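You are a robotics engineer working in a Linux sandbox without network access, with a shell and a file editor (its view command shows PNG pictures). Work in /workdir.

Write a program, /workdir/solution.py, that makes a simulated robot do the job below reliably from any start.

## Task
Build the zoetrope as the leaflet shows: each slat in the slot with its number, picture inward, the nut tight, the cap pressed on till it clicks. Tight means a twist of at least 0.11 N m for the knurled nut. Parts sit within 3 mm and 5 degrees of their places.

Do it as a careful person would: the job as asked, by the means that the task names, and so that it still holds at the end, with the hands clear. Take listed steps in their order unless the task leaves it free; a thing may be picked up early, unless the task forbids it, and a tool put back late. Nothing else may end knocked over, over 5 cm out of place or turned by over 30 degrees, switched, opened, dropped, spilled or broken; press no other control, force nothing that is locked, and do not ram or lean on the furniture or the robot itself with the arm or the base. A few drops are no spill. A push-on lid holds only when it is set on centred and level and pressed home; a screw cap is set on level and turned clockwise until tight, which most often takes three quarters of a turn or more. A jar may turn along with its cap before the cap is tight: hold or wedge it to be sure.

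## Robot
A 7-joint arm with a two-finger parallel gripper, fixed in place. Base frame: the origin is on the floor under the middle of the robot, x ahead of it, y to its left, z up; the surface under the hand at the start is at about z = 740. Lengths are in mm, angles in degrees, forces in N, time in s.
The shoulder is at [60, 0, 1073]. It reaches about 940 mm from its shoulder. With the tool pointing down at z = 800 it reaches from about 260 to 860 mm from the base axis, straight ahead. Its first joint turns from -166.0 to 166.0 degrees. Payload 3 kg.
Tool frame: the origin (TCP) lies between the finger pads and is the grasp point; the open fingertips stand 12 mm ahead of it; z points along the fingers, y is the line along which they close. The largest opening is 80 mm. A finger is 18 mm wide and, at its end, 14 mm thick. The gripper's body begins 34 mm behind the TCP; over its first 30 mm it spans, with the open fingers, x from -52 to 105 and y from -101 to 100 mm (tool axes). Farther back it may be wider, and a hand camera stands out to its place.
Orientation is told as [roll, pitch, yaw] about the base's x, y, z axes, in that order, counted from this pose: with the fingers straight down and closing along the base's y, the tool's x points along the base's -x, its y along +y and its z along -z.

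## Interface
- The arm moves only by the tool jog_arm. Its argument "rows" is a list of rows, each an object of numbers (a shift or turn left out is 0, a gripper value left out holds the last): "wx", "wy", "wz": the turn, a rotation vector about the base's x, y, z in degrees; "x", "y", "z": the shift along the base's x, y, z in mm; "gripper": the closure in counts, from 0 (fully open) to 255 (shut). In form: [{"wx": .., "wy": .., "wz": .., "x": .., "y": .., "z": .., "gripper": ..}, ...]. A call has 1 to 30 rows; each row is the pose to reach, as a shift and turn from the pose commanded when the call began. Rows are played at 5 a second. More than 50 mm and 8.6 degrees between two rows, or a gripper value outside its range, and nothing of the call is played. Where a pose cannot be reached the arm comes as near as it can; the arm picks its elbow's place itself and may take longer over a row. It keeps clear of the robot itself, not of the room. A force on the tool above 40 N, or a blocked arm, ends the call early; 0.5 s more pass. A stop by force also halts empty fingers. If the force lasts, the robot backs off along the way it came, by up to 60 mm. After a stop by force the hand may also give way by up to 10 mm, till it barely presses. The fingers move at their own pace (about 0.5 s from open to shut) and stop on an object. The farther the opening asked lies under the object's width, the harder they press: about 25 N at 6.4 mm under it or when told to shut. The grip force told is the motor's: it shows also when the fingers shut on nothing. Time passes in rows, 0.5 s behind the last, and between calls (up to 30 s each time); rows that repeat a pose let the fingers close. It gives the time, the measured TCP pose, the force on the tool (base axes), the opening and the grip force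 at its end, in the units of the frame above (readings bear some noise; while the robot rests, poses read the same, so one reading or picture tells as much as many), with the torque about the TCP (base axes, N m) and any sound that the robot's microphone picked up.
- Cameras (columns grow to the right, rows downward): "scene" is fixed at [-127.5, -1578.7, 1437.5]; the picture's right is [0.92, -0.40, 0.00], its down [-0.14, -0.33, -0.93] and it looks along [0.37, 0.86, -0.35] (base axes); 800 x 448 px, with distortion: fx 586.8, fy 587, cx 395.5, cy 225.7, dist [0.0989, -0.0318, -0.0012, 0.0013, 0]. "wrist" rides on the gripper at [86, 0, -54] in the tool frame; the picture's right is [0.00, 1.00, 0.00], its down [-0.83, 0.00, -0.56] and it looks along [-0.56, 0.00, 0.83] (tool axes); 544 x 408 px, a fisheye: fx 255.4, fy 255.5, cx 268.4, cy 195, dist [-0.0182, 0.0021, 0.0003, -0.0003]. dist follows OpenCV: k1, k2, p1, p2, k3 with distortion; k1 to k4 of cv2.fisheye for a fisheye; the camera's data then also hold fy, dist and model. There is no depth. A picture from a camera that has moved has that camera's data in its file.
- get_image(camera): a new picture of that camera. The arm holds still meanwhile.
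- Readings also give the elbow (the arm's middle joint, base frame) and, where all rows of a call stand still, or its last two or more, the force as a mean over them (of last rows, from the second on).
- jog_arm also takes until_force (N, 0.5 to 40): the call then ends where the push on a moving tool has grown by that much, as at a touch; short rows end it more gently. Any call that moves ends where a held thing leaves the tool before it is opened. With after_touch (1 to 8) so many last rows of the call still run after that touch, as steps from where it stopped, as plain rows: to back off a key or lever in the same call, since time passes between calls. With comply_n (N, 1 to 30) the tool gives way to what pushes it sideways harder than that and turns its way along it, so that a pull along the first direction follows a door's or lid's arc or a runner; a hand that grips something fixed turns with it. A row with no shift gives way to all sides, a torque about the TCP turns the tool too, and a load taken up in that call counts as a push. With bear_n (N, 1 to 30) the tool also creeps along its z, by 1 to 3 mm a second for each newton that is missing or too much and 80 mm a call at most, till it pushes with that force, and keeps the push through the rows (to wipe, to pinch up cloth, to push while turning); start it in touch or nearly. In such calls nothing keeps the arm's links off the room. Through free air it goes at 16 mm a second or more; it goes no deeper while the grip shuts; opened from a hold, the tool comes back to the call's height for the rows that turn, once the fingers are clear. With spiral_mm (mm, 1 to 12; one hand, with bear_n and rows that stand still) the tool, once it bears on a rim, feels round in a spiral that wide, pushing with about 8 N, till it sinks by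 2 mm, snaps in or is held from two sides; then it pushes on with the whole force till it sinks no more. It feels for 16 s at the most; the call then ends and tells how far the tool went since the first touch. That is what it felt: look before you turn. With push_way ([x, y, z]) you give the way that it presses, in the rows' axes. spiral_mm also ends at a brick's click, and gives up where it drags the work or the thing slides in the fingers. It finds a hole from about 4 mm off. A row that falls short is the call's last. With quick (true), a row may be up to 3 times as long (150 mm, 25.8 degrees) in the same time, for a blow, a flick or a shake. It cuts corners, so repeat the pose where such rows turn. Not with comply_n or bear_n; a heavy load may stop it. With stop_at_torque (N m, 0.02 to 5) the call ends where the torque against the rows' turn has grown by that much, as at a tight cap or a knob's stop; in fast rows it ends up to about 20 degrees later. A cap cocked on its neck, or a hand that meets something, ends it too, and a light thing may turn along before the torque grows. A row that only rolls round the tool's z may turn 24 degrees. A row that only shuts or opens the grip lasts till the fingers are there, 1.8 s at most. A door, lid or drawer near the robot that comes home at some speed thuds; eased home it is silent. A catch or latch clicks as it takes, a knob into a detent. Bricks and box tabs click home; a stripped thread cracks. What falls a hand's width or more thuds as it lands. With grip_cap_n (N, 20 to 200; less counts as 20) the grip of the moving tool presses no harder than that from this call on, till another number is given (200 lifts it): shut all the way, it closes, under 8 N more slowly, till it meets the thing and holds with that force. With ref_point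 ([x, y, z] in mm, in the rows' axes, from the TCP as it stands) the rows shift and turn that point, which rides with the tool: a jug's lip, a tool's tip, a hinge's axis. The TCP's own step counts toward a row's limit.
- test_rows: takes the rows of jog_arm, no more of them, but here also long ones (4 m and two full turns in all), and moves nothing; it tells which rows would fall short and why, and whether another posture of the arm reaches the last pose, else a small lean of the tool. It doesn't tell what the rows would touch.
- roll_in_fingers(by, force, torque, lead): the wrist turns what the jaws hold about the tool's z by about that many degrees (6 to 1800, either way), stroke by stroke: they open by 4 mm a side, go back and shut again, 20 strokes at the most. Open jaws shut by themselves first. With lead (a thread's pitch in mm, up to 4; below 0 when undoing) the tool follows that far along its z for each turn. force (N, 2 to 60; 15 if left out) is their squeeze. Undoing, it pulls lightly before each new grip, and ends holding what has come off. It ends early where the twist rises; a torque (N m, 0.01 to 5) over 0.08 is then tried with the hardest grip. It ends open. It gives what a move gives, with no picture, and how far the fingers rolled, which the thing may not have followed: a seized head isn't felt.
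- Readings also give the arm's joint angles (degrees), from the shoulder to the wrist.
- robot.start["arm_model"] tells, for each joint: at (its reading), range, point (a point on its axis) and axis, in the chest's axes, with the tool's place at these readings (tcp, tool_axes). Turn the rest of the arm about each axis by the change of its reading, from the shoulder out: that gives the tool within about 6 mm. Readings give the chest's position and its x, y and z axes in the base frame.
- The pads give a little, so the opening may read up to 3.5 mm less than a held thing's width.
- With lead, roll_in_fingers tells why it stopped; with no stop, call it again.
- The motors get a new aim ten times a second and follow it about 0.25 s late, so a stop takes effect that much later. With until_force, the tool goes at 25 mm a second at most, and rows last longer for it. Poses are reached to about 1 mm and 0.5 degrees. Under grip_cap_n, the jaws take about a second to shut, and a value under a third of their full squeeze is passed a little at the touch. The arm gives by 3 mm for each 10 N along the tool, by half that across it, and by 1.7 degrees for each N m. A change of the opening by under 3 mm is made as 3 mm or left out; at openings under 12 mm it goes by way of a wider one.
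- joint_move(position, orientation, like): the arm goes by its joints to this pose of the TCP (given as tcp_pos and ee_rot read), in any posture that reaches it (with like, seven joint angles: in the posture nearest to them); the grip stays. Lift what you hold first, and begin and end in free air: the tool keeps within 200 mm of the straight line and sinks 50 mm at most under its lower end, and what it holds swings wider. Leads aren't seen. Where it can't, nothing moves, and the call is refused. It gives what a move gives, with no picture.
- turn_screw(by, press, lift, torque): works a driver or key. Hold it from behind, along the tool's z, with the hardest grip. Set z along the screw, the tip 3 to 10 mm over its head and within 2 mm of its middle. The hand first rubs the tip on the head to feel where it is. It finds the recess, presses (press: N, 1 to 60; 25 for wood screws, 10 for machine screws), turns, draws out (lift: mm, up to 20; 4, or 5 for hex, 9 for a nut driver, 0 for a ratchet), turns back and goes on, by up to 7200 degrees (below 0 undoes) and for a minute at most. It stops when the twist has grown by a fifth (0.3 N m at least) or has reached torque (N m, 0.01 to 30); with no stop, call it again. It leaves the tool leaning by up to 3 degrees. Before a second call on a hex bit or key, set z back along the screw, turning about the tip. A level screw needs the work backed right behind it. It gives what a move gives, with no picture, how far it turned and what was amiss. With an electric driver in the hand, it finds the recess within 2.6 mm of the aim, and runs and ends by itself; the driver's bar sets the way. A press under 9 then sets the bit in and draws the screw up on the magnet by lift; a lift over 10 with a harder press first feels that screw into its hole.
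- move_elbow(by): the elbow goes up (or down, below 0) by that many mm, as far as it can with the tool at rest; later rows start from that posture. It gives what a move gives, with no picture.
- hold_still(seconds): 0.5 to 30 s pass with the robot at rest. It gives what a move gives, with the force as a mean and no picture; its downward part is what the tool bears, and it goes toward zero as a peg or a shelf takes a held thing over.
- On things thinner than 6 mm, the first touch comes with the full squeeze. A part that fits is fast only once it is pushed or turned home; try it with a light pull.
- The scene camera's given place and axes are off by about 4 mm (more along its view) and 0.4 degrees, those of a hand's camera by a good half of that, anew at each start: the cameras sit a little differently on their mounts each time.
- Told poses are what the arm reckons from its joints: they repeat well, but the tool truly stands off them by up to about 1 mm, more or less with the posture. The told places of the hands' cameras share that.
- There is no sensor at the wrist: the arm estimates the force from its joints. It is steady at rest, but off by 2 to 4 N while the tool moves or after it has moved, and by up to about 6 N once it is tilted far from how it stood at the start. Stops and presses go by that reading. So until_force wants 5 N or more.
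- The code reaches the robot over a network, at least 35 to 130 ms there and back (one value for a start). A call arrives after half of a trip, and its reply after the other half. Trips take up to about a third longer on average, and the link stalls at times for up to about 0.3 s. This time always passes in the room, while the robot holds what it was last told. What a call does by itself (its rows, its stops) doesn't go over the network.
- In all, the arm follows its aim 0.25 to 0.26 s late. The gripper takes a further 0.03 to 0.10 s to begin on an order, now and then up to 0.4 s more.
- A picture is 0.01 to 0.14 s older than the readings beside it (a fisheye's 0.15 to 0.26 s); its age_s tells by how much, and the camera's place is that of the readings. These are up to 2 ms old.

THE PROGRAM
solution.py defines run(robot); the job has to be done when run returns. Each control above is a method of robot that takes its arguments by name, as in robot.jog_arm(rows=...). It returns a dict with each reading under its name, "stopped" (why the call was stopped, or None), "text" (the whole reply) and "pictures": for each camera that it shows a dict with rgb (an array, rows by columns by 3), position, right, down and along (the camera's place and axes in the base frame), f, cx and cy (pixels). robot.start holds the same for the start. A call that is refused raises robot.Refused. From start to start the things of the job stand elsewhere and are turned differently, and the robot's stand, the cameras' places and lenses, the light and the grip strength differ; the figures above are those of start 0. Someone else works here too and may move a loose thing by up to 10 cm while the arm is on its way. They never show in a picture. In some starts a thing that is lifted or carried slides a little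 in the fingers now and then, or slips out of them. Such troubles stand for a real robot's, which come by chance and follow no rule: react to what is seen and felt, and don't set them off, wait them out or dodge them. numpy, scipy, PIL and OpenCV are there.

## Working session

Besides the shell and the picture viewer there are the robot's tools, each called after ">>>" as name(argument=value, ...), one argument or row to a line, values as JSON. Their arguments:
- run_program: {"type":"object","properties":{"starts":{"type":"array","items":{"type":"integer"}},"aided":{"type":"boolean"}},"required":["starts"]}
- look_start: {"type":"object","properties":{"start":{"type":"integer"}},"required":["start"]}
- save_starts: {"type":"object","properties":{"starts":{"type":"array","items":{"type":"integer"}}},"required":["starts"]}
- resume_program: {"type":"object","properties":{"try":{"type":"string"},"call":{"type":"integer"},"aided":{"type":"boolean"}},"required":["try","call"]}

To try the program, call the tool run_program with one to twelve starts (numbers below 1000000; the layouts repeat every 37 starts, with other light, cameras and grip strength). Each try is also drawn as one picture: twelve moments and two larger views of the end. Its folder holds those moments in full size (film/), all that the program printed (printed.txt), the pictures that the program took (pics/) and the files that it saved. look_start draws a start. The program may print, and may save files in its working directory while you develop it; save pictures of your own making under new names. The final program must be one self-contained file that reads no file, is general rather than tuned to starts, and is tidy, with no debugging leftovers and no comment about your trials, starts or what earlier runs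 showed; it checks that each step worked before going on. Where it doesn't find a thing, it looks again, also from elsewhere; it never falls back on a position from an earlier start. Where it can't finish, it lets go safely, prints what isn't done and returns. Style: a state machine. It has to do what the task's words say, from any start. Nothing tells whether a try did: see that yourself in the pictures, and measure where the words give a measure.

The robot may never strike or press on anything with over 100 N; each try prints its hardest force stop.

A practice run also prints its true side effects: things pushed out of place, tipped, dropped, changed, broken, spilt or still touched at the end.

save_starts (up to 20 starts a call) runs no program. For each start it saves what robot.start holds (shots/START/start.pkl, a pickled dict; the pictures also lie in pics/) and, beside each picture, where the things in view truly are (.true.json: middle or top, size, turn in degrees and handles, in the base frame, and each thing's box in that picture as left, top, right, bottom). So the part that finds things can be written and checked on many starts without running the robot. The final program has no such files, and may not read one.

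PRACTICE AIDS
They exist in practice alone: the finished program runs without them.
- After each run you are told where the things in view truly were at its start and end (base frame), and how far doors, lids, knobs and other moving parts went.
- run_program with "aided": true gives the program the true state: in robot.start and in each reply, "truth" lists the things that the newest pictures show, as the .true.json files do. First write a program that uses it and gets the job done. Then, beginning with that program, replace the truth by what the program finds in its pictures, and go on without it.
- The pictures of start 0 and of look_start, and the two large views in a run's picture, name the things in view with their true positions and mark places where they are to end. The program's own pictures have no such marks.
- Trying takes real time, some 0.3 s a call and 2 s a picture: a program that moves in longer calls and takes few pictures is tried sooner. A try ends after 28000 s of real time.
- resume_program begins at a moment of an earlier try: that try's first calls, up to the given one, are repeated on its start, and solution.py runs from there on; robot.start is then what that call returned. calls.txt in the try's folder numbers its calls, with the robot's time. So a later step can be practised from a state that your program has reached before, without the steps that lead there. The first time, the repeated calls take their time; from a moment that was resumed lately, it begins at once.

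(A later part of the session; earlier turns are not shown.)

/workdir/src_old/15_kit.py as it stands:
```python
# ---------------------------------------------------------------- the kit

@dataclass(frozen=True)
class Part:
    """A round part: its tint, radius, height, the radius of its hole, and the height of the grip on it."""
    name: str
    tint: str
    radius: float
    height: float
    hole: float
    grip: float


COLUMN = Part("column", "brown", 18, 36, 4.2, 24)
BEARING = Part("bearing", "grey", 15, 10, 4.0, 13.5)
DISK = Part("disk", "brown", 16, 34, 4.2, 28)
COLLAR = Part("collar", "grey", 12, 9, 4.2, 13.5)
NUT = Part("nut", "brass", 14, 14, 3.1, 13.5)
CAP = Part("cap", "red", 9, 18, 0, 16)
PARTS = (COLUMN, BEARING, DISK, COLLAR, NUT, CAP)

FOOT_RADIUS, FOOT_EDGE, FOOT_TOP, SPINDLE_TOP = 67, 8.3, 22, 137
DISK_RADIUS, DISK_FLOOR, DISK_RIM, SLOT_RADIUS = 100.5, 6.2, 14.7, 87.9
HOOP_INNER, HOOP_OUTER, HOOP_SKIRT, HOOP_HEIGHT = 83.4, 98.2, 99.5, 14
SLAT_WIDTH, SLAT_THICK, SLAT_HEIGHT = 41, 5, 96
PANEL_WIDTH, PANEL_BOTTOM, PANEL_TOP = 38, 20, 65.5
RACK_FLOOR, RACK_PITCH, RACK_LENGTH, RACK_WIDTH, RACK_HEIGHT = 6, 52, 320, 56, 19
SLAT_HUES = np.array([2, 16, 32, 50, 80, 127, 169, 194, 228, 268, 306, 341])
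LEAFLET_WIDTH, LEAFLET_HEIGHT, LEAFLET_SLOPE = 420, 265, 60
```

```bash
cd /workdir && cat src/10_head.py src/15_kit.py
```

```text
"""Builds the zoetrope of the leaflet, guided by the wrist camera and by touch.

Order: column, bearing, disk, collar, nut, cap, slats 1 to 12, hoop.
Lengths are in mm and angles in degrees, in the robot's base frame.
"""
from collections import Counter
from contextlib import suppress
from copy import copy
from dataclasses import dataclass, replace
from enum import Enum, auto
from functools import cached_property, partial
from itertools import product

import cv2
import numpy as np
from scipy.optimize import least_squares, linear_sum_assignment
from scipy.signal import fftconvolve
from scipy.spatial import cKDTree
from scipy.spatial.transform import Rotation


class Setback(Exception):
    """A step did not work out and may be tried again."""


class Lost(Setback):
    """A thing does not show where it was."""

    def __init__(self, thing):
        super().__init__(f"the {thing.name} is not where it was")
        self.thing = thing


class GiveUp(Exception):
    """The job cannot be finished."""


# ---------------------------------------------------------------- geometry

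FRONT, SIDE, UP = np.eye(3)
TOOL_DOWN = np.diag([-1.0, 1.0, -1.0])


def turn(vector):
    return Rotation.from_rotvec(vector, degrees=True).as_matrix()


def turn_between(start, end):
    return Rotation.from_matrix(end @ start.T).as_rotvec(degrees=True)


def angle_between(start, end):
    return float(np.degrees(np.arccos(np.clip(((start * end).sum() - 1) / 2, -1, 1))))


def heading(angle):
    a = np.radians(angle)
    return np.stack([np.cos(a), np.sin(a), np.zeros_like(a, float)], -1)


def bearing_of(vector):
    return float(np.degrees(np.arctan2(vector[1], vector[0])))


def wrap(angle):
    return (angle + 180) % 360 - 180


def unit(vectors):
    return vectors / (np.linalg.norm(vectors, axis=-1, keepdims=True) + 1e-9)


def at(point, z):
    return np.array([point[0], point[1], z], float)


def apart(a, b):
    return float(np.hypot(a[0] - b[0], a[1] - b[1]))


def ring(radius, z, count=None):
    count = count or int(radius) + 6
    return radius * heading(np.arange(count) * 360 / count) + z * UP


def lattice(xs, ys, zs):
    return np.stack(np.meshgrid(xs, ys, zs), -1).reshape(-1, 3).astype(float)


def tool_axes(yaw, lean=0.0, roll=0.0):
    """The tool pointing down; a positive lean raises its camera side."""
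    return Rotation.from_euler("xyz", [roll, lean, yaw], degrees=True).as_matrix() @ TOOL_DOWN


@dataclass(frozen=True, eq=False)
class Pose:
    """A place with three axes, which stand as columns."""
    place: np.ndarray
    axes: np.ndarray

    @property
    def facing(self):
        return bearing_of(self.axes[:, 0])

    @property
    def tilt(self):
        return float(np.degrees(np.arccos(np.clip(self.axes[2, 2], -1, 1))))

    def world(self, points):
        return self.place + points @ self.axes.T

    def local(self, points):
        return (points - self.place) @ self.axes

    def carry(self, other):
        """A pose that is told in this frame, as seen from outside."""
        return replace(other, place=self.world(other.place), axes=self.axes @ other.axes)

    def relate(self, other):
        """A pose as told in this frame."""
        return replace(other, place=self.local(other.place), axes=self.axes.T @ other.axes)

    def shifted(self, by):
        return replace(self, place=self.place + by)

    def raised(self, by):
        return self.shifted(by * UP)

    def backed(self, by):
        """A pose of the tool, drawn upward between the planes of its pads."""
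        return self.shifted(by * unit(UP - self.axes[2, 1] * self.axes[:, 1]))

    def spun(self, by):
        return replace(self, axes=turn(by * UP) @ self.axes)


def upright(place, facing=0.0):
    return Pose(np.array(place, float), turn(facing * UP))


# ---------------------------------------------------------------- the hand

# Boxes in the tool frame, mirrored in y: x from and to, y from and to, z from and to.
HAND = np.array([[-19, 19, 0, 102, -55, -34], [-25, 25, 0, 102, -100, -55], [-31, 31, 0, 104, -158, -100],
                 [-53, 0, 0, 17, -86, -44], [73, 113, 0, 16, -95, -50], [0, 80, 0, 16, -104, -68]], float)
FINGERS = np.array([[-9, 9, 0, 14.5, -5, 12], [-10, 10, 0, 27, -34, -5]], float)
CAMERA = np.array([86, 0, -54.0])


def box_distance(points, boxes):
    outside = np.maximum(np.maximum(boxes[:, 0::2] - points[:, None], points[:, None] - boxes[:, 1::2]), 0)
    return np.sqrt((outside ** 2).sum(-1).min(initial=1e6))


def box_depth(boxes, axes):
    """How far below the TCP the lowest corner of mirrored boxes lies."""
    x, y, z = -axes[2]
    return ((x * boxes[:, :2]).max(1) + abs(y) * boxes[:, 3] + (z * boxes[:, 4:]).max(1)).max()


def cylinder_distance(points, origin, axis, start, end, radius):
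    """The least distance of points from a cylinder that reaches from start to end along an axis."""
    along = (points - origin) @ axis
    off = np.linalg.norm(points - origin - along[:, None] * axis, axis=1)
    return np.hypot(np.maximum(off - radius, 0), along - np.clip(along, start, end)).min(initial=1e3)


@dataclass(frozen=True, eq=False)
class Grip(Pose):
    """A pose of the tool with its opening, the width it will shut on, and how much it is disliked.

    With a true grip a thing can go straight to its place in the zoetrope.
    """
    opening: float = 80.0
    width: float = 0.0
    cost: float = 0.0
    true: bool = False

    @property
    def fingers(self):
        return FINGERS + np.array([0, 0, 1, 1, 0, 0]) * self.opening / 2

    def holding(self, tool):
        """The pose of a thing that the tool holds with this grip, which is told in the thing's frame."""
        axes = tool.axes @ self.axes.T
        return Pose(tool.place - axes @ self.place, axes)

    def dearer(self, by):
        return replace(self, cost=self.cost + by)

    def over(self, level):
        """The same grip, raised where its fingertips would touch a level."""
        return self.raised(max(0.0, level + 1.2 + box_depth(self.fingers, self.axes) - self.place[2]))


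# ---------------------------------------------------------------- the kit
#
# Each thing has its own frame, with z up from the middle of its underside and x to its front. In that frame it tells
#   points:  points on its surface, to keep clear of;
#   outline: points on its edges, their tangents, and which of them show from an eye;
#   skin:    patches of its surface, as points, normals as long as their areas, and paints (see paint_evidence);
#   rests:   the directions that may point up while it lies on the bench;
#   flips:   the half turns about its middle that leave its outline as it is;
#   grips:   the ways to take hold of it;
#   rise:    how far the hand has to go straight up from there.

def join(*pieces):
    return tuple(np.concatenate(column) for column in zip(*pieces))


def circle_edge(radius, z, count, shows=True):
    return ring(radius, z, count), np.cross(UP, ring(1, 0, count)), np.broadcast_to(shows, count)


def line_edge(points, tangent, shows=True):
    return points, np.broadcast_to(tangent, points.shape), np.broadcast_to(shows, len(points))


def wall_view(eye, radius, z, count):
    """How squarely the eye looks at a round wall, at each point of a ring on it."""
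    return (unit(eye - ring(radius, z, count)) * ring(1, 0, count)).sum(1)


def patches(points, normals, area, paint=0):
    return points, np.broadcast_to(normals * area / len(points), points.shape), np.full(len(points), paint)


def posed(outline, *poses):
    """The outline of things that stand at these poses within a frame."""
    def together(eye):
        pieces = (outline(pose.local(eye)) for pose in poses)
        return join(*((pose.world(points), tangents @ pose.axes.T, shows)
                      for pose, (points, tangents, shows) in zip(poses, pieces)))
    return together


class Thing:
    name = ""
    slots = ()
    rests = (UP,)
    flips = (0 * UP,)
    rise = 45

    @cached_property
    def box(self):
        return np.stack([self.points.min(0), self.points.max(0)], 1).reshape(1, 6)

    @cached_property
    def middle(self):
        return self.box[0, 5] / 2 * UP

    @cached_property
    def straight(self):
        """The grips from straight above."""
        return [grip for grip in self.grips if grip.cost == 0]


class Round(Thing):
    """A small turned part, with a hole through it or else with a dome."""
    rests = (UP, -UP, FRONT)
    flips = (0 * UP, 180 * SIDE)

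    def __init__(self, name, tint, radius, height, hole, grip, bevel=0.1, slides=True):
        self.name, self.tint, self.slides = name, tint, slides
        self.radius, self.height, self.hole, self.grip, self.bevel = radius, height, hole, grip, bevel

    @cached_property
    def points(self):
        return np.concatenate([ring(r, z) for r in (3, self.radius) for z in (0, self.height)])

    def outline(self, eye):
        r, h, side = self.radius, self.height, unit(np.cross(UP, eye))
        wall = wall_view(eye, r, 0, 40) > 0
        bottom = circle_edge(r - self.bevel, 0, 40, wall | (eye[2] < 0))
        if not self.hole:
            sight, angle = unit(eye - (h - r) * UP), np.radians(np.arange(0, 181, 9.0))[:, None]
            dome = np.cos(angle) * side + np.sin(angle) * np.cross(sight, side)
            return join(bottom, line_edge((h - r) * UP + r * dome, np.cross(sight, dome)))
        top = circle_edge(r - self.bevel, h, 40, wall | (eye[2] > h)), circle_edge(self.hole, h, 20, eye[2] > h)
        if h < 2 * r:
            return join(*top)
        graze = np.degrees(np.arccos(r / max(r, np.hypot(*eye[:2]))))
        walls = (r * heading(bearing_of(eye) + by) + lattice(0, 0, np.arange(4, h - 3, 4)) for by in (graze, -graze))
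        return join(*top, bottom, *(line_edge(points, UP, wall.any()) for points in walls))

    @cached_property
    def skin(self):
        r, out = self.radius, ring(1, 0, 14)
        wall = self.height if self.hole else self.height - r
        pieces = [patches(r * out + share * wall * UP, out, 2 * np.pi * r * wall / 3) for share in (0.1, 0.5, 0.9)]
        pieces.append(patches(0.75 * r * out, -UP, np.pi * r * r))
        if self.hole:
            return join(*pieces, patches(0.75 * r * out + wall * UP, UP, np.pi * r * r))
        domes = (np.sqrt(1 - z * z) * out + z * UP for z in (0.17, 0.5, 0.87))
        return join(*pieces, *(patches(r * dome + wall * UP, dome, 2 * np.pi * r * r / 3) for dome in domes))

    @cached_property
    def grips(self):
        """Straight from above; leaning or off its middle, to reach farther; or slanting, for when it has toppled."""
        width, slip = 2 * self.radius, min(6.5, self.height / 2 - 1)
        grips = []
        for yaw, lean in product(np.arange(0, 360, 7.5), (0, 10, -10, 16, -18, 20, 24, 28, 32, 36, 44, -45, 72)):
            axes, steep = tool_axes(yaw, lean), -20 < lean < 45
            for off in (0, slip, -slip) if steep else (0,):
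                straight = lean == 0 and off == 0
                true = straight or (self.slides and steep)
                grips.append(Grip(off * heading(yaw) + (self.grip if steep else self.height / 2) * UP, axes, width + 14,
                                  width, 15 * (not straight) + 30 * (not true) + abs(lean) + 2 * abs(off), true))
        return grips


class Disk(Round):
    """The drum's slotted floor with its hub; its x points to slot 1."""
    rests, flips = Thing.rests, Thing.flips
    RADIUS, FLOOR, RIM, SLOTS = 100.5, 6.2, 14.7, 87.9

    @cached_property
    def points(self):
        return np.concatenate([ring(r, z) for r, z in ((self.RADIUS, 0), (self.RADIUS, self.RIM), (91, self.RIM),
                                                       (82, self.RIM), (self.radius, self.height), (20, 12))])

    @cached_property
    def slots(self):
        return [upright(self.SLOTS * heading(out) + self.FLOOR * UP, out + 180) for out in range(0, -360, -30)]

    def floor(self, eye, turned, filled):
        """Points along twelve rays on its floor, and which are hidden by neither the hub nor a filled slot's slat."""
        angle, radius = (m.ravel() for m in np.meshgrid(turned - 30 * np.arange(12), np.arange(34, 76, 4.0)))
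        points = radius[:, None] * heading(angle) + self.FLOOR * UP
        sight = (eye - points) / np.linalg.norm((eye - points)[:, :2], axis=1, keepdims=True)
        to_axis = -(points * sight)[:, :2].sum(1)
        miss = radius ** 2 - to_axis ** 2
        hidden = (to_axis > 0) & (miss < self.radius ** 2) & (to_axis * sight[:, 2] < 75)
        wall = points + (to_axis + np.sqrt(self.SLOTS ** 2 - miss))[:, None] * sight
        for slot in filled:
            _, side, up = slot.local(wall).T
            hidden |= (wall[:, :2] @ slot.place[:2] > 0) & (abs(side) < 24) & (up < Slat.HEIGHT + 4)
        return points, heading(angle), ~hidden

    def outline(self, eye, filled=()):
        """The dark lines between the sectors of its floor."""
        return self.floor(eye, 15, filled)


class Foot(Thing):
    name = "foot"
    RADIUS, EDGE, TOP, SPINDLE = 67, 8.3, 22, 137
    points = np.concatenate([ring(RADIUS, EDGE), ring(45, 15), ring(22, TOP),
                             *(ring(4, z) for z in range(SPINDLE, TOP, -8))])

    def outline(self, eye):
        return circle_edge(self.RADIUS, self.EDGE, 120, wall_view(eye, self.RADIUS, self.EDGE, 120) < 0)


class Hoop(Thing):
    name, tint = "hoop", "red"
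    rise = 80
    INNER, OUTER, SKIRT, HEIGHT = 83.4, 98.2, 99.5, 14
    points = np.concatenate([ring(INNER, HEIGHT), ring(91, HEIGHT), ring(SKIRT, HEIGHT), ring(SKIRT, 0)])
    skin = join(patches(ring(86, HEIGHT, 24), UP, 4200), patches(ring(96, HEIGHT, 24), UP, 4200),
                patches(ring(99, 6, 24), ring(1, 0, 24), 8700))

    def outline(self, eye):
        wall_shows = wall_view(eye, self.OUTER, self.HEIGHT, 90) > -0.1 * unit(eye)[2]
        far = -wall_view(eye, self.INNER, self.HEIGHT, 90)
        return join(circle_edge(self.OUTER, self.HEIGHT, 90, ~wall_shows), circle_edge(self.SKIRT, 0, 90, wall_shows),
                    circle_edge(self.INNER, self.HEIGHT, 90, (far < 0.1) | (far > 0.8)))

    @cached_property
    def grips(self):
        width = self.OUTER - self.INNER
        return [Grip((self.INNER + width / 2) * heading(out) + 17 * UP, tool_axes(out + 90 * side, lean), 34, width,
                     2 * abs(lean), True) for out, side, lean in product(range(0, 360, 15), (1, -1), (0, 20))]


class Slat(Thing):
    """A picture slat: black, with a white panel on its front that bears a ball of its own hue."""
    rests = (FRONT, -FRONT, SIDE, -SIDE, UP)
    flips = (0 * UP, 180 * FRONT, 180 * SIDE, 180 * UP)
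    rise = 110
    WIDTH, THICK, HEIGHT, PANEL_BOTTOM, PANEL_TOP = 41, 5, 96, 22, 65.5
    HUES = np.array([2, 16, 32, 50, 80, 127, 169, 194, 228, 268, 306, 341])
    points = lattice([-THICK / 2, THICK / 2], np.linspace(-WIDTH / 2, WIDTH / 2, 7), np.linspace(0, HEIGHT, 11))

    def __init__(self, number):
        self.number, self.name, self.hue = number, f"slat {number}", self.HUES[number - 1]
        self.ball = np.array([self.THICK / 2, 0, 32.5 + 21.7 * np.sin(np.pi * (number - 1) / 12)])

    @cached_property
    def skin(self):
        """Its front, its back with a small pale numeral near the foot, and its rims."""
        x, y, across = self.THICK / 2, self.WIDTH / 2, [-18, -6, 6, 18]
        return join(patches(lattice(x, across, [2, 9, 93]), FRONT, 850),
                    patches(lattice(x, [-18, 18], [69, 77, 85]), FRONT, 500),
                    patches(lattice(x, [-15, 15], [26, 35, 44, 53, 62]), FRONT, 900, paint=1),
                    patches(np.r_[lattice(x, [-15, 0, 15], 17), self.ball + lattice(0, [-4, 4], [-4, 4])], FRONT, 1200, 2),
                    patches(lattice(-x, [-18, 18], np.arange(2, 95, 11.5)), -FRONT, 2200),
                    patches(lattice(-x, 0, [2, 48, 72, 94]), -FRONT, 1300),
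                    patches(lattice(-x, [-2.5, 2.5], [20, 24, 28]), -FRONT, 200, paint=1),
                    *(patches(lattice(0, side * y, [3, 33, 63, 93]), side * SIDE, 480) for side in (1, -1)),
                    *(patches(lattice(0, [-17, 17], z), up * UP, 200) for z, up in ((0, -1), (self.HEIGHT, 1))))

    def outline(self, eye):
        """The edges of its box that part a face in sight from a hidden one."""
        half, pieces = np.array([self.THICK, self.WIDTH, self.HEIGHT]) / 2, []
        for along, count in enumerate((3, 7, 10)):
            run, others = np.eye(3)[along], np.delete(np.eye(3), along, 0)
            for signs in product((1, -1), repeat=2):
                faces = signs * (others @ (eye - self.middle)) > others @ half
                points = self.middle + half * (signs @ others + np.linspace(-1, 1, count + 2)[1:-1, None] * run)
                pieces.append(line_edge(points, run, faces.sum() == 1))
        return join(*pieces)

    @classmethod
    def head(cls, eye):
        """The outline of its black head while it stands."""
        across, down, back = np.arange(-16, 17, 4), cls.HEIGHT - np.arange(3, 28, 4), -np.sign(eye[0]) * cls.THICK / 2
        sides = (line_edge(lattice(back if side * eye[1] > cls.WIDTH / 2 else -back, side * cls.WIDTH / 2, down), UP)
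                 for side in (1, -1))
        return join(line_edge(lattice(back, across, cls.HEIGHT), SIDE),
                    line_edge(lattice(cls.THICK / 2, across, cls.PANEL_TOP), SIDE, eye[0] > 30), *sides)

    @cached_property
    def grips(self):
        """By its faces, leaning in its plane; or, for when it has fallen, by its edges from the front or the back."""
        faces = [Grip(np.array([0, off, self.HEIGHT - depth]), tool_axes(90 * side, lean), 22, self.THICK,
                      abs(lean) + abs(off) + (8 - depth) + 30 * (abs(lean) > 22), True)
                 for side, lean, off, depth in product((1, -1), (0, 8, -8, 16, -16, 22, -22, 30, 38, 45, -45, -60, 90),
                                                       (0, 10, -10), (8, 4))]
        edges = [Grip(height * UP - 6 * tool_axes(yaw, lean)[:, 2], tool_axes(yaw, lean), self.WIDTH + 18, self.WIDTH,
                      60 + abs(height - 68) / 2 + abs(abs(lean) - 50) / 4)
                 for yaw, lean, height in product((0, 180), (-48, -56, -68, -90, 72, 90, -115), (68, 82, 48, 28, 12))]
        return faces + edges

    @cached_property
    def pinches(self):
        """Grips on its very top, which may lean across it, with the opening that just cages it."""
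        poses = ((tool_axes(90 * side, 0, roll), np.radians(roll))
                 for side, roll in product((1, -1), (0, 10, -10, 20, -20, 28, -28)))
        return [Grip((self.HEIGHT - 3) * UP - 8 * axes[:, 2], axes, 24, 6.2 * np.cos(roll) + 6 * abs(np.sin(roll)),
                     2 * abs(np.degrees(roll))) for axes, roll in poses]

    @cached_property
    def pushes(self):
        """Poses of the shut fingers that reach under the hoop and hold it upright from the front."""
        corner = np.array([self.THICK / 2 - 0.7, 0, self.HEIGHT - 17])
        return [Grip(corner - tool_axes(yaw, lean) @ [9 * np.sign(lean), 0, 12], tool_axes(yaw, lean), 0, 0, cost)
                for yaw, lean, cost in ((0, 24, 0), (180, -22, 10))]


class Rack(Thing):
    name = "rack"
    FLOOR, RIM = 6, 19
    points = lattice(np.linspace(-28, 28, 5), np.linspace(-160, 160, 41), RIM)
    slots = [upright(place) for place in lattice(0, np.arange(-130, 131, 52), FLOOR)]


class Leaflet(Thing):
    """The leaflet on its easel; its frame stands in the middle of its lower edge."""
    name = "leaflet"
    WIDTH = 420
    points = np.concatenate([*(lattice(-z / np.sqrt(3), np.linspace(-210, 210, 54), z) for z in range(0, 271, 10)),
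                             lattice(np.arange(-195, 0, 15), np.linspace(-210, 210, 28), 3)])


COLUMN = Round("column", "brown", 18, 36, 4.1, grip=26, bevel=0.9)
BEARING = Round("bearing", "grey", 15, 10, 3.9, grip=13.5)
DISK = Disk("disk", "brown", 16, 34, 3.8, grip=28)
COLLAR = Round("collar", "grey", 12, 9, 4.0, grip=13.5)
NUT = Round("nut", "brass", 14, 14, 3.1, grip=13.5, bevel=0.3, slides=False)
CAP = Round("cap", "red", 9, 18, 0, grip=16, slides=False)
FOOT, HOOP, LEAFLET, RACKS = Foot(), Hoop(), Leaflet(), (Rack(), Rack())
STACK = (COLUMN, BEARING, DISK, COLLAR, NUT, CAP)
SLATS = tuple(Slat(number) for number in range(1, 13))
ORDER = (*STACK, *SLATS, HOOP)

# Each thing's place in the zoetrope: what carries it, and its pose on that.
HOMES = {**{part: (FOOT, upright(z * UP)) for part, z in zip(STACK, (22, 58, 68, 102, 113, 128))},
         **{slat: (DISK, slot) for slat, slot in zip(SLATS, DISK.slots)},
         HOOP: (DISK, upright((Disk.FLOOR + Slat.HEIGHT + 3 - Hoop.HEIGHT) * UP))}
```

```bash
cd /workdir && cat src/20_view.py src/30_arm.py src/40_calib.py src/50_edges.py
```

```text
# ---------------------------------------------------------------- pictures

@dataclass
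class Shot:
    """A picture of the wrist camera, with the tool's pose and opening."""
    picture: dict
    tool: Pose
    gap: float


class View:
    """A shot with the camera's errors taken out: its mount's shift and turn, and a bias of its told place."""

    def __init__(self, shot, errors):
        picture = shot.picture
        axes = np.stack([picture["right"], picture["down"], picture["along"]], 1)
        self.shot = shot
        self.origin = np.asarray(picture["position"], float) + axes @ errors[:3] - errors[6:9]
        self.axes = axes @ turn(errors[3:6])
        self.focal = np.array([picture["f"], picture["fy"]])
        self.middle = np.array([picture["cx"], picture["cy"]])

    @cached_property
    def rgb(self):
        return self.shot.picture["rgb"].astype(np.float32)

    def _stretch(self, angle):
        k, s = self.shot.picture["dist"], angle * angle
        return 1 + s * (k[0] + s * (k[1] + s * (k[2] + s * k[3])))

    def pixels(self, points):
        local = (np.asarray(points, float) - self.origin) @ self.axes
        off = np.hypot(local[..., 0], local[..., 1]) + 1e-9
        angle = np.arctan2(off, local[..., 2])
        return self.middle + self.focal * local[..., :2] * (angle * self._stretch(angle) / off)[..., None]

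    def rays(self, pixels):
        flat = (np.asarray(pixels, float) - self.middle) / self.focal
        bent = np.hypot(flat[..., 0], flat[..., 1]) + 1e-12
        angle = bent
        for _ in range(5):
            angle = bent / self._stretch(angle)
        local = np.concatenate([flat * (np.sin(angle) / bent)[..., None], np.cos(angle)[..., None]], -1)
        return local @ self.axes.T

    def on_level(self, pixels, z):
        rays = self.rays(pixels)
        return self.origin + rays * ((z - self.origin[2]) / rays[..., 2])[..., None]

    def behind_hand(self, points):
        """Which points the palm or a finger hides."""
        eye = self.shot.tool.local(self.origin)
        x, y, z = np.moveaxis((points - self.origin) @ self.shot.tool.axes, -1, 0)
        front = (eye[0] - 9) / np.maximum(-x, 1e-6)
        back = np.minimum(front * (eye[0] + 9) / (eye[0] - 9), 1)
        depth, half = eye[2] + front * z, self.shot.gap / 2
        finger = ((depth < 14) & (abs(eye[1] + back * y) > half - 1.5 + 5 * (eye[2] + back * z < -7))
                  & (abs(eye[1] + front * y) < half + 17 + 0.75 * np.clip(-2 - depth, 0, 18)))
        return (front < 1) & (finger | (depth < -29))

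    def sample(self, points, image=None):
        """The colours at these points, and which of them are in sight."""
        pixels = self.pixels(points)
        grid = pixels.astype(np.float32).reshape(-1, pixels.shape[-2], 2)
        image = self.rgb if image is None else image
        values = cv2.remap(image, grid, None, cv2.INTER_LINEAR, borderMode=cv2.BORDER_REPLICATE)
        shown = ((pixels > 1) & (pixels < np.array(image.shape[1::-1]) - 2)).all(-1)
        shown &= np.linalg.norm((pixels - self.middle) / self.focal, axis=-1) < 1.05
        return values.reshape(pixels.shape[:-1] + image.shape[2:]), shown & ~self.behind_hand(points)


def level_grid(centre, z, half, step):
    """Points of a level square; rows run along x and columns along y."""
    ticks = np.arange(-round(half / step), round(half / step) + 1) * step
    x, y = np.meshgrid(centre[0] + ticks, centre[1] + ticks, indexing="ij")
    return np.stack([x, y, np.full_like(x, z, float)], -1)


def blur(image, sigma):
    return cv2.GaussianBlur(image, (0, 0), sigma)


# ---------------------------------------------------------------- the arm

class Chain:
    """The arm's kinematics, from the model that the robot tells at the start."""

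    def __init__(self, start):
        model = start["arm_model"]
        chest = Pose(np.array(start["chest position"], float), np.array(start["chest axes"], float).T)
        self.rest = np.array(model["at"], float)
        self.limits = np.array(model["range"], float)
        self.points = chest.world(np.array(model["point"], float))
        self.axes = unit(np.array(model["axis"], float) @ chest.axes.T)
        self.tool = chest.carry(Pose(np.array(model["tcp"], float), np.array(model["tool_axes"], float).T))
        self.shoulder = self.points[1]
        self.cross = np.array([np.cross(np.eye(3), axis) for axis in self.axes])

    def forward(self, joints):
        """The tool's pose, and each joint's point and axis."""
        spin, shift = np.eye(3), np.zeros(3)
        points, axes = np.empty((7, 3)), np.empty((7, 3))
        for i, a in enumerate(np.radians(joints - self.rest)):
            points[i], axes[i] = spin @ self.points[i] + shift, spin @ self.axes[i]
            k = self.cross[i]
            spin = spin @ (np.eye(3) + np.sin(a) * k + (1 - np.cos(a)) * k @ k)
            shift = points[i] - spin @ self.points[i]
        return Pose(spin @ self.tool.place + shift, spin @ self.tool.axes), points, axes

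    def azimuth(self, point):
        return bearing_of(point - self.shoulder)

    def polar(self, reach, azimuth, z):
        return at(self.shoulder + reach * heading(azimuth), z)

    def spans(self, pose):
        """Whether the wrist of this pose lies within the stretched arm's length."""
        x, y, z = pose.local(self.shoulder) + 207 * UP
        return np.hypot(z, np.hypot(x, y) - 88) < 717.5

    def solve(self, pose, near=None):
        """Elbow-up joint angles for a pose, or None if it is out of reach."""
        if not self.spans(pose):
            return None
        if near is None:
            azimuth = self.azimuth(pose.world(-207 * UP))
            near = [azimuth, 20, 0, 110, 0, 45, wrap(azimuth - bearing_of(pose.axes[:, 1]) + 135) - 45]
        joints = np.array(near, float)
        for _ in range(40):
            tool, points, pivots = self.forward(joints)
            miss = np.r_[pose.place - tool.place, 200 * np.radians(turn_between(tool.axes, pose.axes)),
                         -30 * np.radians(joints[2])]
            if np.linalg.norm(miss[:6]) < 0.3 and abs(miss[6]) < 3:
                break
            slope = np.vstack([np.cross(pivots, tool.place - points).T, 200 * pivots.T, 30 * np.eye(7)[2]])
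            step = np.degrees(np.linalg.solve(slope.T @ slope + 20 * np.eye(7), slope.T @ miss))
            joints += step * min(1.0, 25 / (np.abs(step).max() + 1e-9))
            joints[3] = max(joints[3], 33.0)
        else:
            return None
        margin = np.array([50, 4, 4, 1, 4, 4, 5])
        inside = (joints > self.limits[:, 0] + margin) & (joints < self.limits[:, 1] - margin)
        return joints if inside.all() else None


class Arm:
    """Moves in absolute poses: tool is the pose last read, aim the pose last commanded."""

    def __init__(self, robot):
        self.robot = robot
        self.chain = Chain(robot.start)
        self.errors = np.zeros(9)
        self.heard = ""
        self._note(robot.start)
        self.aim = self.tool

    def _note(self, reply):
        roll, lean, yaw = reply["ee_rot"]
        self.reply = reply
        self.tool = Pose(np.array(reply["tcp_pos"], float), tool_axes(yaw, lean, roll))
        self.joints = np.array(reply["joint angles"], float)
        self.moment = np.array(reply["moment"], float)
        self.gap = float(reply["finger_gap"])
        self.heard += "".join(line for line in reply.get("text", "").splitlines() if line.startswith("heard"))
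        return reply

    def _ask(self, control, **arguments):
        try:
            return self._note(getattr(self.robot, control)(**arguments))
        except self.robot.Refused as refusal:
            raise Setback(f"{control} was refused: {refusal}") from refusal

    def call(self, control, **arguments):
        """A control that leaves the commanded pose where the tool ends up."""
        self._ask(control, **arguments)
        self.aim = self.tool
        return self.reply

    def play(self, poses, opening=None, **options):
        """Plays poses as rows; tells whether all of them were reached."""
        for first in range(0, len(poses), 30):
            rows = []
            for pose in poses[first:first + 30]:
                values = np.r_[pose.place - self.aim.place, turn_between(self.aim.axes, pose.axes)]
                rows.append(dict(zip(("x", "y", "z", "wx", "wy", "wz"), map(float, values))))
                if opening is not None:
                    rows[-1]["gripper"] = int(round(255 * (1 - min(opening, 80) / 80)))
            reply = self._ask("jog_arm", rows=rows, **options)
            if reply["stopped"] or "out of reach" in reply["text"]:
                self.aim = self.tool
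                return False
            self.aim = Pose(pose.place, pose.axes)
        return True

    def follow(self, poses, opening=None):
        """Plays poses through which nothing should be in the way."""
        if not self.play(poses, opening):
            raise Setback(f"a move ended early: {self.reply['stopped'] or 'out of reach'}")

    def rows_to(self, goal, step=25.0, swing=6.0, rest=0):
        """A straight way, of at most step mm and swing degrees a row, with rows of rest at its end."""
        shift, spin = goal.place - self.aim.place, turn_between(self.aim.axes, goal.axes)
        count = int(max(1, np.ceil(np.linalg.norm(shift) / step), np.ceil(np.linalg.norm(spin) / swing)))
        shares = [i / count for i in range(1, count + 1)] + [1.0] * rest
        return [Pose(self.aim.place + s * shift, turn(s * spin) @ self.aim.axes) for s in shares]

    def line(self, goal, opening=None, **pace):
        self.follow(self.rows_to(goal, **pace), opening)

    def lift(self, by, **pace):
        self.line(self.aim.raised(by), **pace)

    def feel(self, goal, force, step=2.0):
        """Goes towards a pose; tells whether it met something on the way."""
        return not self.play(self.rows_to(goal, step=step), until_force=force)

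    def fingers(self, opening, rows=3):
        self.play([self.aim] * rows, opening)

    def swing_to(self, goal, joints):
        """A move by the joints, which also sets the elbow right."""
        angles = Rotation.from_matrix(goal.axes @ TOOL_DOWN).as_euler("xyz", degrees=True)
        reply = self.call("joint_move", position=[float(v) for v in goal.place],
                          orientation=[float(v) for v in angles], like=[float(v) for v in joints])
        if reply["stopped"] or np.linalg.norm(self.tool.place - goal.place) > 6:
            raise Setback(f"a swing ended early: {reply['stopped'] or 'out of reach'}")
        self.aim = Pose(goal.place, goal.axes)

    def settle(self, seconds=0.5):
        self._ask("hold_still", seconds=seconds)

    def look(self):
        self.settle()
        picture = self.robot.get_image(camera="wrist")["pictures"]["wrist"]
        return View(Shot(picture, self.tool, self.gap), self.errors)


# ---------------------------------------------------------------- camera calibration

def match_patches(views, centre, z, half, search, ring):
    """Pairs of pixels that show the same mark on a level ring round the centre."""
    grid = level_grid(centre, z, half, 1.0)
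    radius = np.hypot(grid[..., 0] - centre[0], grid[..., 1] - centre[1])
    patch, margin = 12, 13 + search
    usable = (radius > ring[0]) & (radius < ring[1])
    usable &= np.pad(np.ones(np.array(radius.shape) - 2 * margin, bool), margin)
    plans, seen = [], []
    for view in views:
        plan, shown = view.sample(grid, np.log(view.rgb.mean(2) + 8))
        shown &= np.linalg.norm(grid - view.origin, axis=-1) < 1.7 * (view.origin[2] - z)
        plans.append(blur(plan, 1.2) - blur(plan, 5))
        seen.append(usable & (cv2.erode(shown.astype(np.uint8), np.ones((25, 25))) > 0))
    pairs = []
    for a, plan in enumerate(plans):
        corners = cv2.goodFeaturesToTrack(plan, 80, 0.002, 14, mask=seen[a].astype(np.uint8), blockSize=7)
        for u, v in [] if corners is None else corners[:, 0].astype(int):
            mark = plan[v - patch:v + patch + 1, u - patch:u + patch + 1]
            for b in (b for b in range(a + 1, len(plans)) if seen[b][v, u]):
                wide = patch + search
                fit = cv2.matchTemplate(plans[b][v - wide:v + wide + 1, u - wide:u + wide + 1], mark,
                                        cv2.TM_CCOEFF_NORMED)
                _, best, _, (j, i) = cv2.minMaxLoc(fit)
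                if best < 0.75 or min(i, j) == 0 or max(i, j) == 2 * search:
                    continue
                n = fit[i - 1:i + 2, j - 1:j + 2]
                mixed = (n[2, 2] + n[0, 0] - n[2, 0] - n[0, 2]) / 4
                curve = np.array([[n[2, 1] + n[0, 1] - 2 * best, mixed], [mixed, n[1, 2] + n[1, 0] - 2 * best]])
                if np.linalg.eigvalsh(-curve)[0] < 0.02:
                    continue
                slope = np.array([n[2, 1] - n[0, 1], n[1, 2] - n[1, 0]]) / 2
                peak = np.array([i, j]) - search - np.linalg.solve(curve, slope)
                pairs.append((a, b, z, *views[a].pixels(grid[v, u]), *views[b].pixels(grid[v, u] + [*peak, 0])))
    return pairs


def place_bias(shots):
    """By how much the camera's told places stand off the arm's readings, level."""
    slopes = np.vstack([np.c_[np.eye(3)[:, :2], shot.tool.axes] for shot in shots])
    offsets = np.concatenate([shot.picture["position"] - shot.tool.place for shot in shots])
    return np.r_[np.linalg.lstsq(slopes, offsets, rcond=None)[0][:2], 0]


def calibrate(shots, centre, table):
    """The camera's errors and the table's height that make these shots of the disk agree.

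    Also tells the median disagreement that is left, in mm.
    """
    unknown, bias = np.zeros(9), place_bias(shots)
    spread = np.array([30, 30, 30, 3, 3, 3, 30, 10, 10.0])
    for search, scale in ((13, 1.0), (4, 0.3)):
        views = [View(shot, np.r_[unknown[:6], bias]) for shot in shots]
        level = table + unknown[6]
        pairs = np.array(match_patches(views, centre, level + Disk.FLOOR, 100, search, (35, 68))
                         + match_patches(views, centre, level, 230, search, (125, 260)))
        if len(pairs) < 100:
            return np.zeros(9), table, np.inf
        heights = pairs[:, 2] - level

        def spots(x, which, pixels):
            normal = np.array([x[7] / 1000, x[8] / 1000, 1])
            found = np.empty((len(pairs), 2))
            for k, shot in enumerate(shots):
                view, mine = View(shot, np.r_[x[:6], bias]), which == k
                rays = view.rays(pixels[mine])
                depth = ((at(centre, table + x[6]) - view.origin) @ normal + heights[mine]) / (rays @ normal)
                found[mine] = (view.origin + rays * depth[:, None])[:, :2]
            return found

        def misfit(x):
            gaps = spots(x, pairs[:, 0], pairs[:, 3:5]) - spots(x, pairs[:, 1], pairs[:, 5:7])
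            return np.r_[gaps.ravel(), x / spread]

        result = least_squares(misfit, unknown, loss="cauchy", f_scale=scale)
        unknown = result.x
    return np.r_[unknown[:6], bias], table + unknown[6], float(np.median(np.abs(result.fun)))


# ---------------------------------------------------------------- fitting outlines

def edge_offsets(view, points, normals, reach, lines):
    """How far along its normal each point's sharpest edge (or dark line) lies, and how sharp it is."""
    pixel = np.linalg.norm(points - view.origin, axis=1) / view.focal[0]
    count = int(np.ceil(3 * reach / pixel.min())) + 5
    ticks = np.arange(-count, count + 1) * pixel[:, None] / 3
    line = points[:, None] + ticks[..., None] * normals[:, None]
    along = (unit(np.cross(normals, points - view.origin)) * pixel[:, None])[:, None]
    colours, shown = view.sample(line)
    colours = (colours + view.sample(line + along)[0] + view.sample(line - along)[0]) / 3
    if lines:
        bright = np.log(cv2.GaussianBlur(colours.max(2), (0, 0), 1.5, sigmaY=1e-3) + 10)
        sharp = (bright[:, 8:] + bright[:, :-8]) / 2 - bright[:, 4:-4]
    else:
        colours = cv2.GaussianBlur(colours, (0, 0), 1.5, sigmaY=1e-3)
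        change = np.linalg.norm(colours[:, 5:-3] - colours[:, 3:-5], axis=2)
        sharp = change / (np.linalg.norm(colours, axis=2).mean(1, keepdims=True) + 10)
    ticks, each = ticks[:, 4:-4], np.arange(len(points))
    near = (abs(ticks) <= reach + pixel[:, None] / 2) & shown[:, :-8] & shown[:, 8:]
    peak = (sharp * near)[:, 1:-1].argmax(1) + 1
    before, top, after = (sharp[each, peak + k] for k in (-1, 0, 1))
    bend = np.minimum(before + after - 2 * top, -1e-9)
    offsets = ticks[each, peak] + pixel / 3 * np.clip((before - after) / (2 * bend), -1, 1)
    in_sight = near[:, count - 4]
    return offsets, np.where(in_sight & near[each, peak] & (top >= before) & (top >= after), top, 0.0), in_sight


def robust_solve(slopes, values, weights, scale, spread, expected):
    """Weighted least squares that lets go of outliers and keeps within a spread of what is expected."""
    answer, stiff = np.zeros(slopes.shape[1]), (scale / spread) ** 2
    for width in (4, 2, 1, 1, 1):
        w = weights / (1 + ((values - slopes @ answer) / (width * scale)) ** 2) ** 2
        answer = np.linalg.solve((slopes.T * w) @ slopes + np.diag(stiff), (slopes.T * w) @ values + stiff * expected)
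    return answer, values - slopes @ answer


@dataclass
class Fit:
    """A fitted pose, with masks (view by point) of the outline's points in sight and of those on an edge."""
    pose: Pose
    seen: np.ndarray
    met: np.ndarray

    def share(self, least=12):
        return self.met.sum() / max(self.seen.sum(), least)


# How far a fit may stray, along and about a thing's own axes.
SLIDING = np.array([10, 10, 0.01, 0.01, 0.01, 0.01])
TURNING = np.array([10, 10, 0.01, 0.01, 0.01, 6])
FREE = np.array([10, 10, 10, 8, 8, 6.0])


def fit_outline(views, outline, start, spread, reach, lines=False):
    """Moves a thing's outline from a starting pose onto the edges in the pictures."""
    x, pose = np.zeros(6), start
    slack = 0.3 + min(np.linalg.norm(view.origin - start.place) for view in views) / 350
    for reach in np.maximum(reach / np.array([1, 2, 4, 8]), 1.6 * slack):
        slopes, values, weights, seen = [], [], [], []
        for view in views:
            eye = pose.local(view.origin)
            points, tangents, shows = outline(eye)
            normals = unit(np.cross(tangents, points - eye))
            offsets, sharp, in_sight = edge_offsets(view, pose.world(points), normals @ pose.axes.T, reach, lines)
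            slopes.append(np.c_[normals, np.radians(np.cross(points, normals))])
            values.append(offsets)
            weights.append(np.clip(sharp / (0.15 if lines else 0.08), 0, 1) ** 2 * shows)
            seen.append(in_sight & shows)
        slopes, values, weights = map(np.concatenate, (slopes, values, weights))
        step, left = robust_solve(slopes, values, weights, reach / 4, spread, -x)
        x = x + step
        pose = start.carry(Pose(x[:3], turn(x[3:])))
    return Fit(pose, np.array(seen), ((weights > 0.1) & (abs(left) < slack)).reshape(len(views), -1))


def slat_lean(views, slot):
    """How far a slat in the drum leans outward, by the top edge of its white panel; nan where it is not seen."""
    leans = np.arange(-6.5, 6.6, 0.25)
    edge = lattice(Slat.THICK / 2, np.r_[-17:-10:2, 11:18:2], Slat.PANEL_TOP)
    bands = edge + np.array([-2.6, -1.0, 1.0, 2.6])[:, None, None] * UP
    points = slot.world(np.einsum("lij,bpj->lbpi", turn(-leans[:, None] * SIDE), bands))
    total, weight = 0.0, 0.0
    for view in views:
        squareness = unit(slot.local(view.origin) - edge.mean(0))[0]
        colours, shown = view.sample(points)
        bright = np.log(colours.min(-1) + 10).mean(-1)
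        contrast = bright[:, :2].mean(1) - bright[:, 2:].mean(1)
        if squareness > 0.25 and shown.all() and contrast.max() > 0.4:
            total, weight = total + squareness * leans[contrast.argmax()], weight + squareness
    return total / weight if weight else np.nan
```

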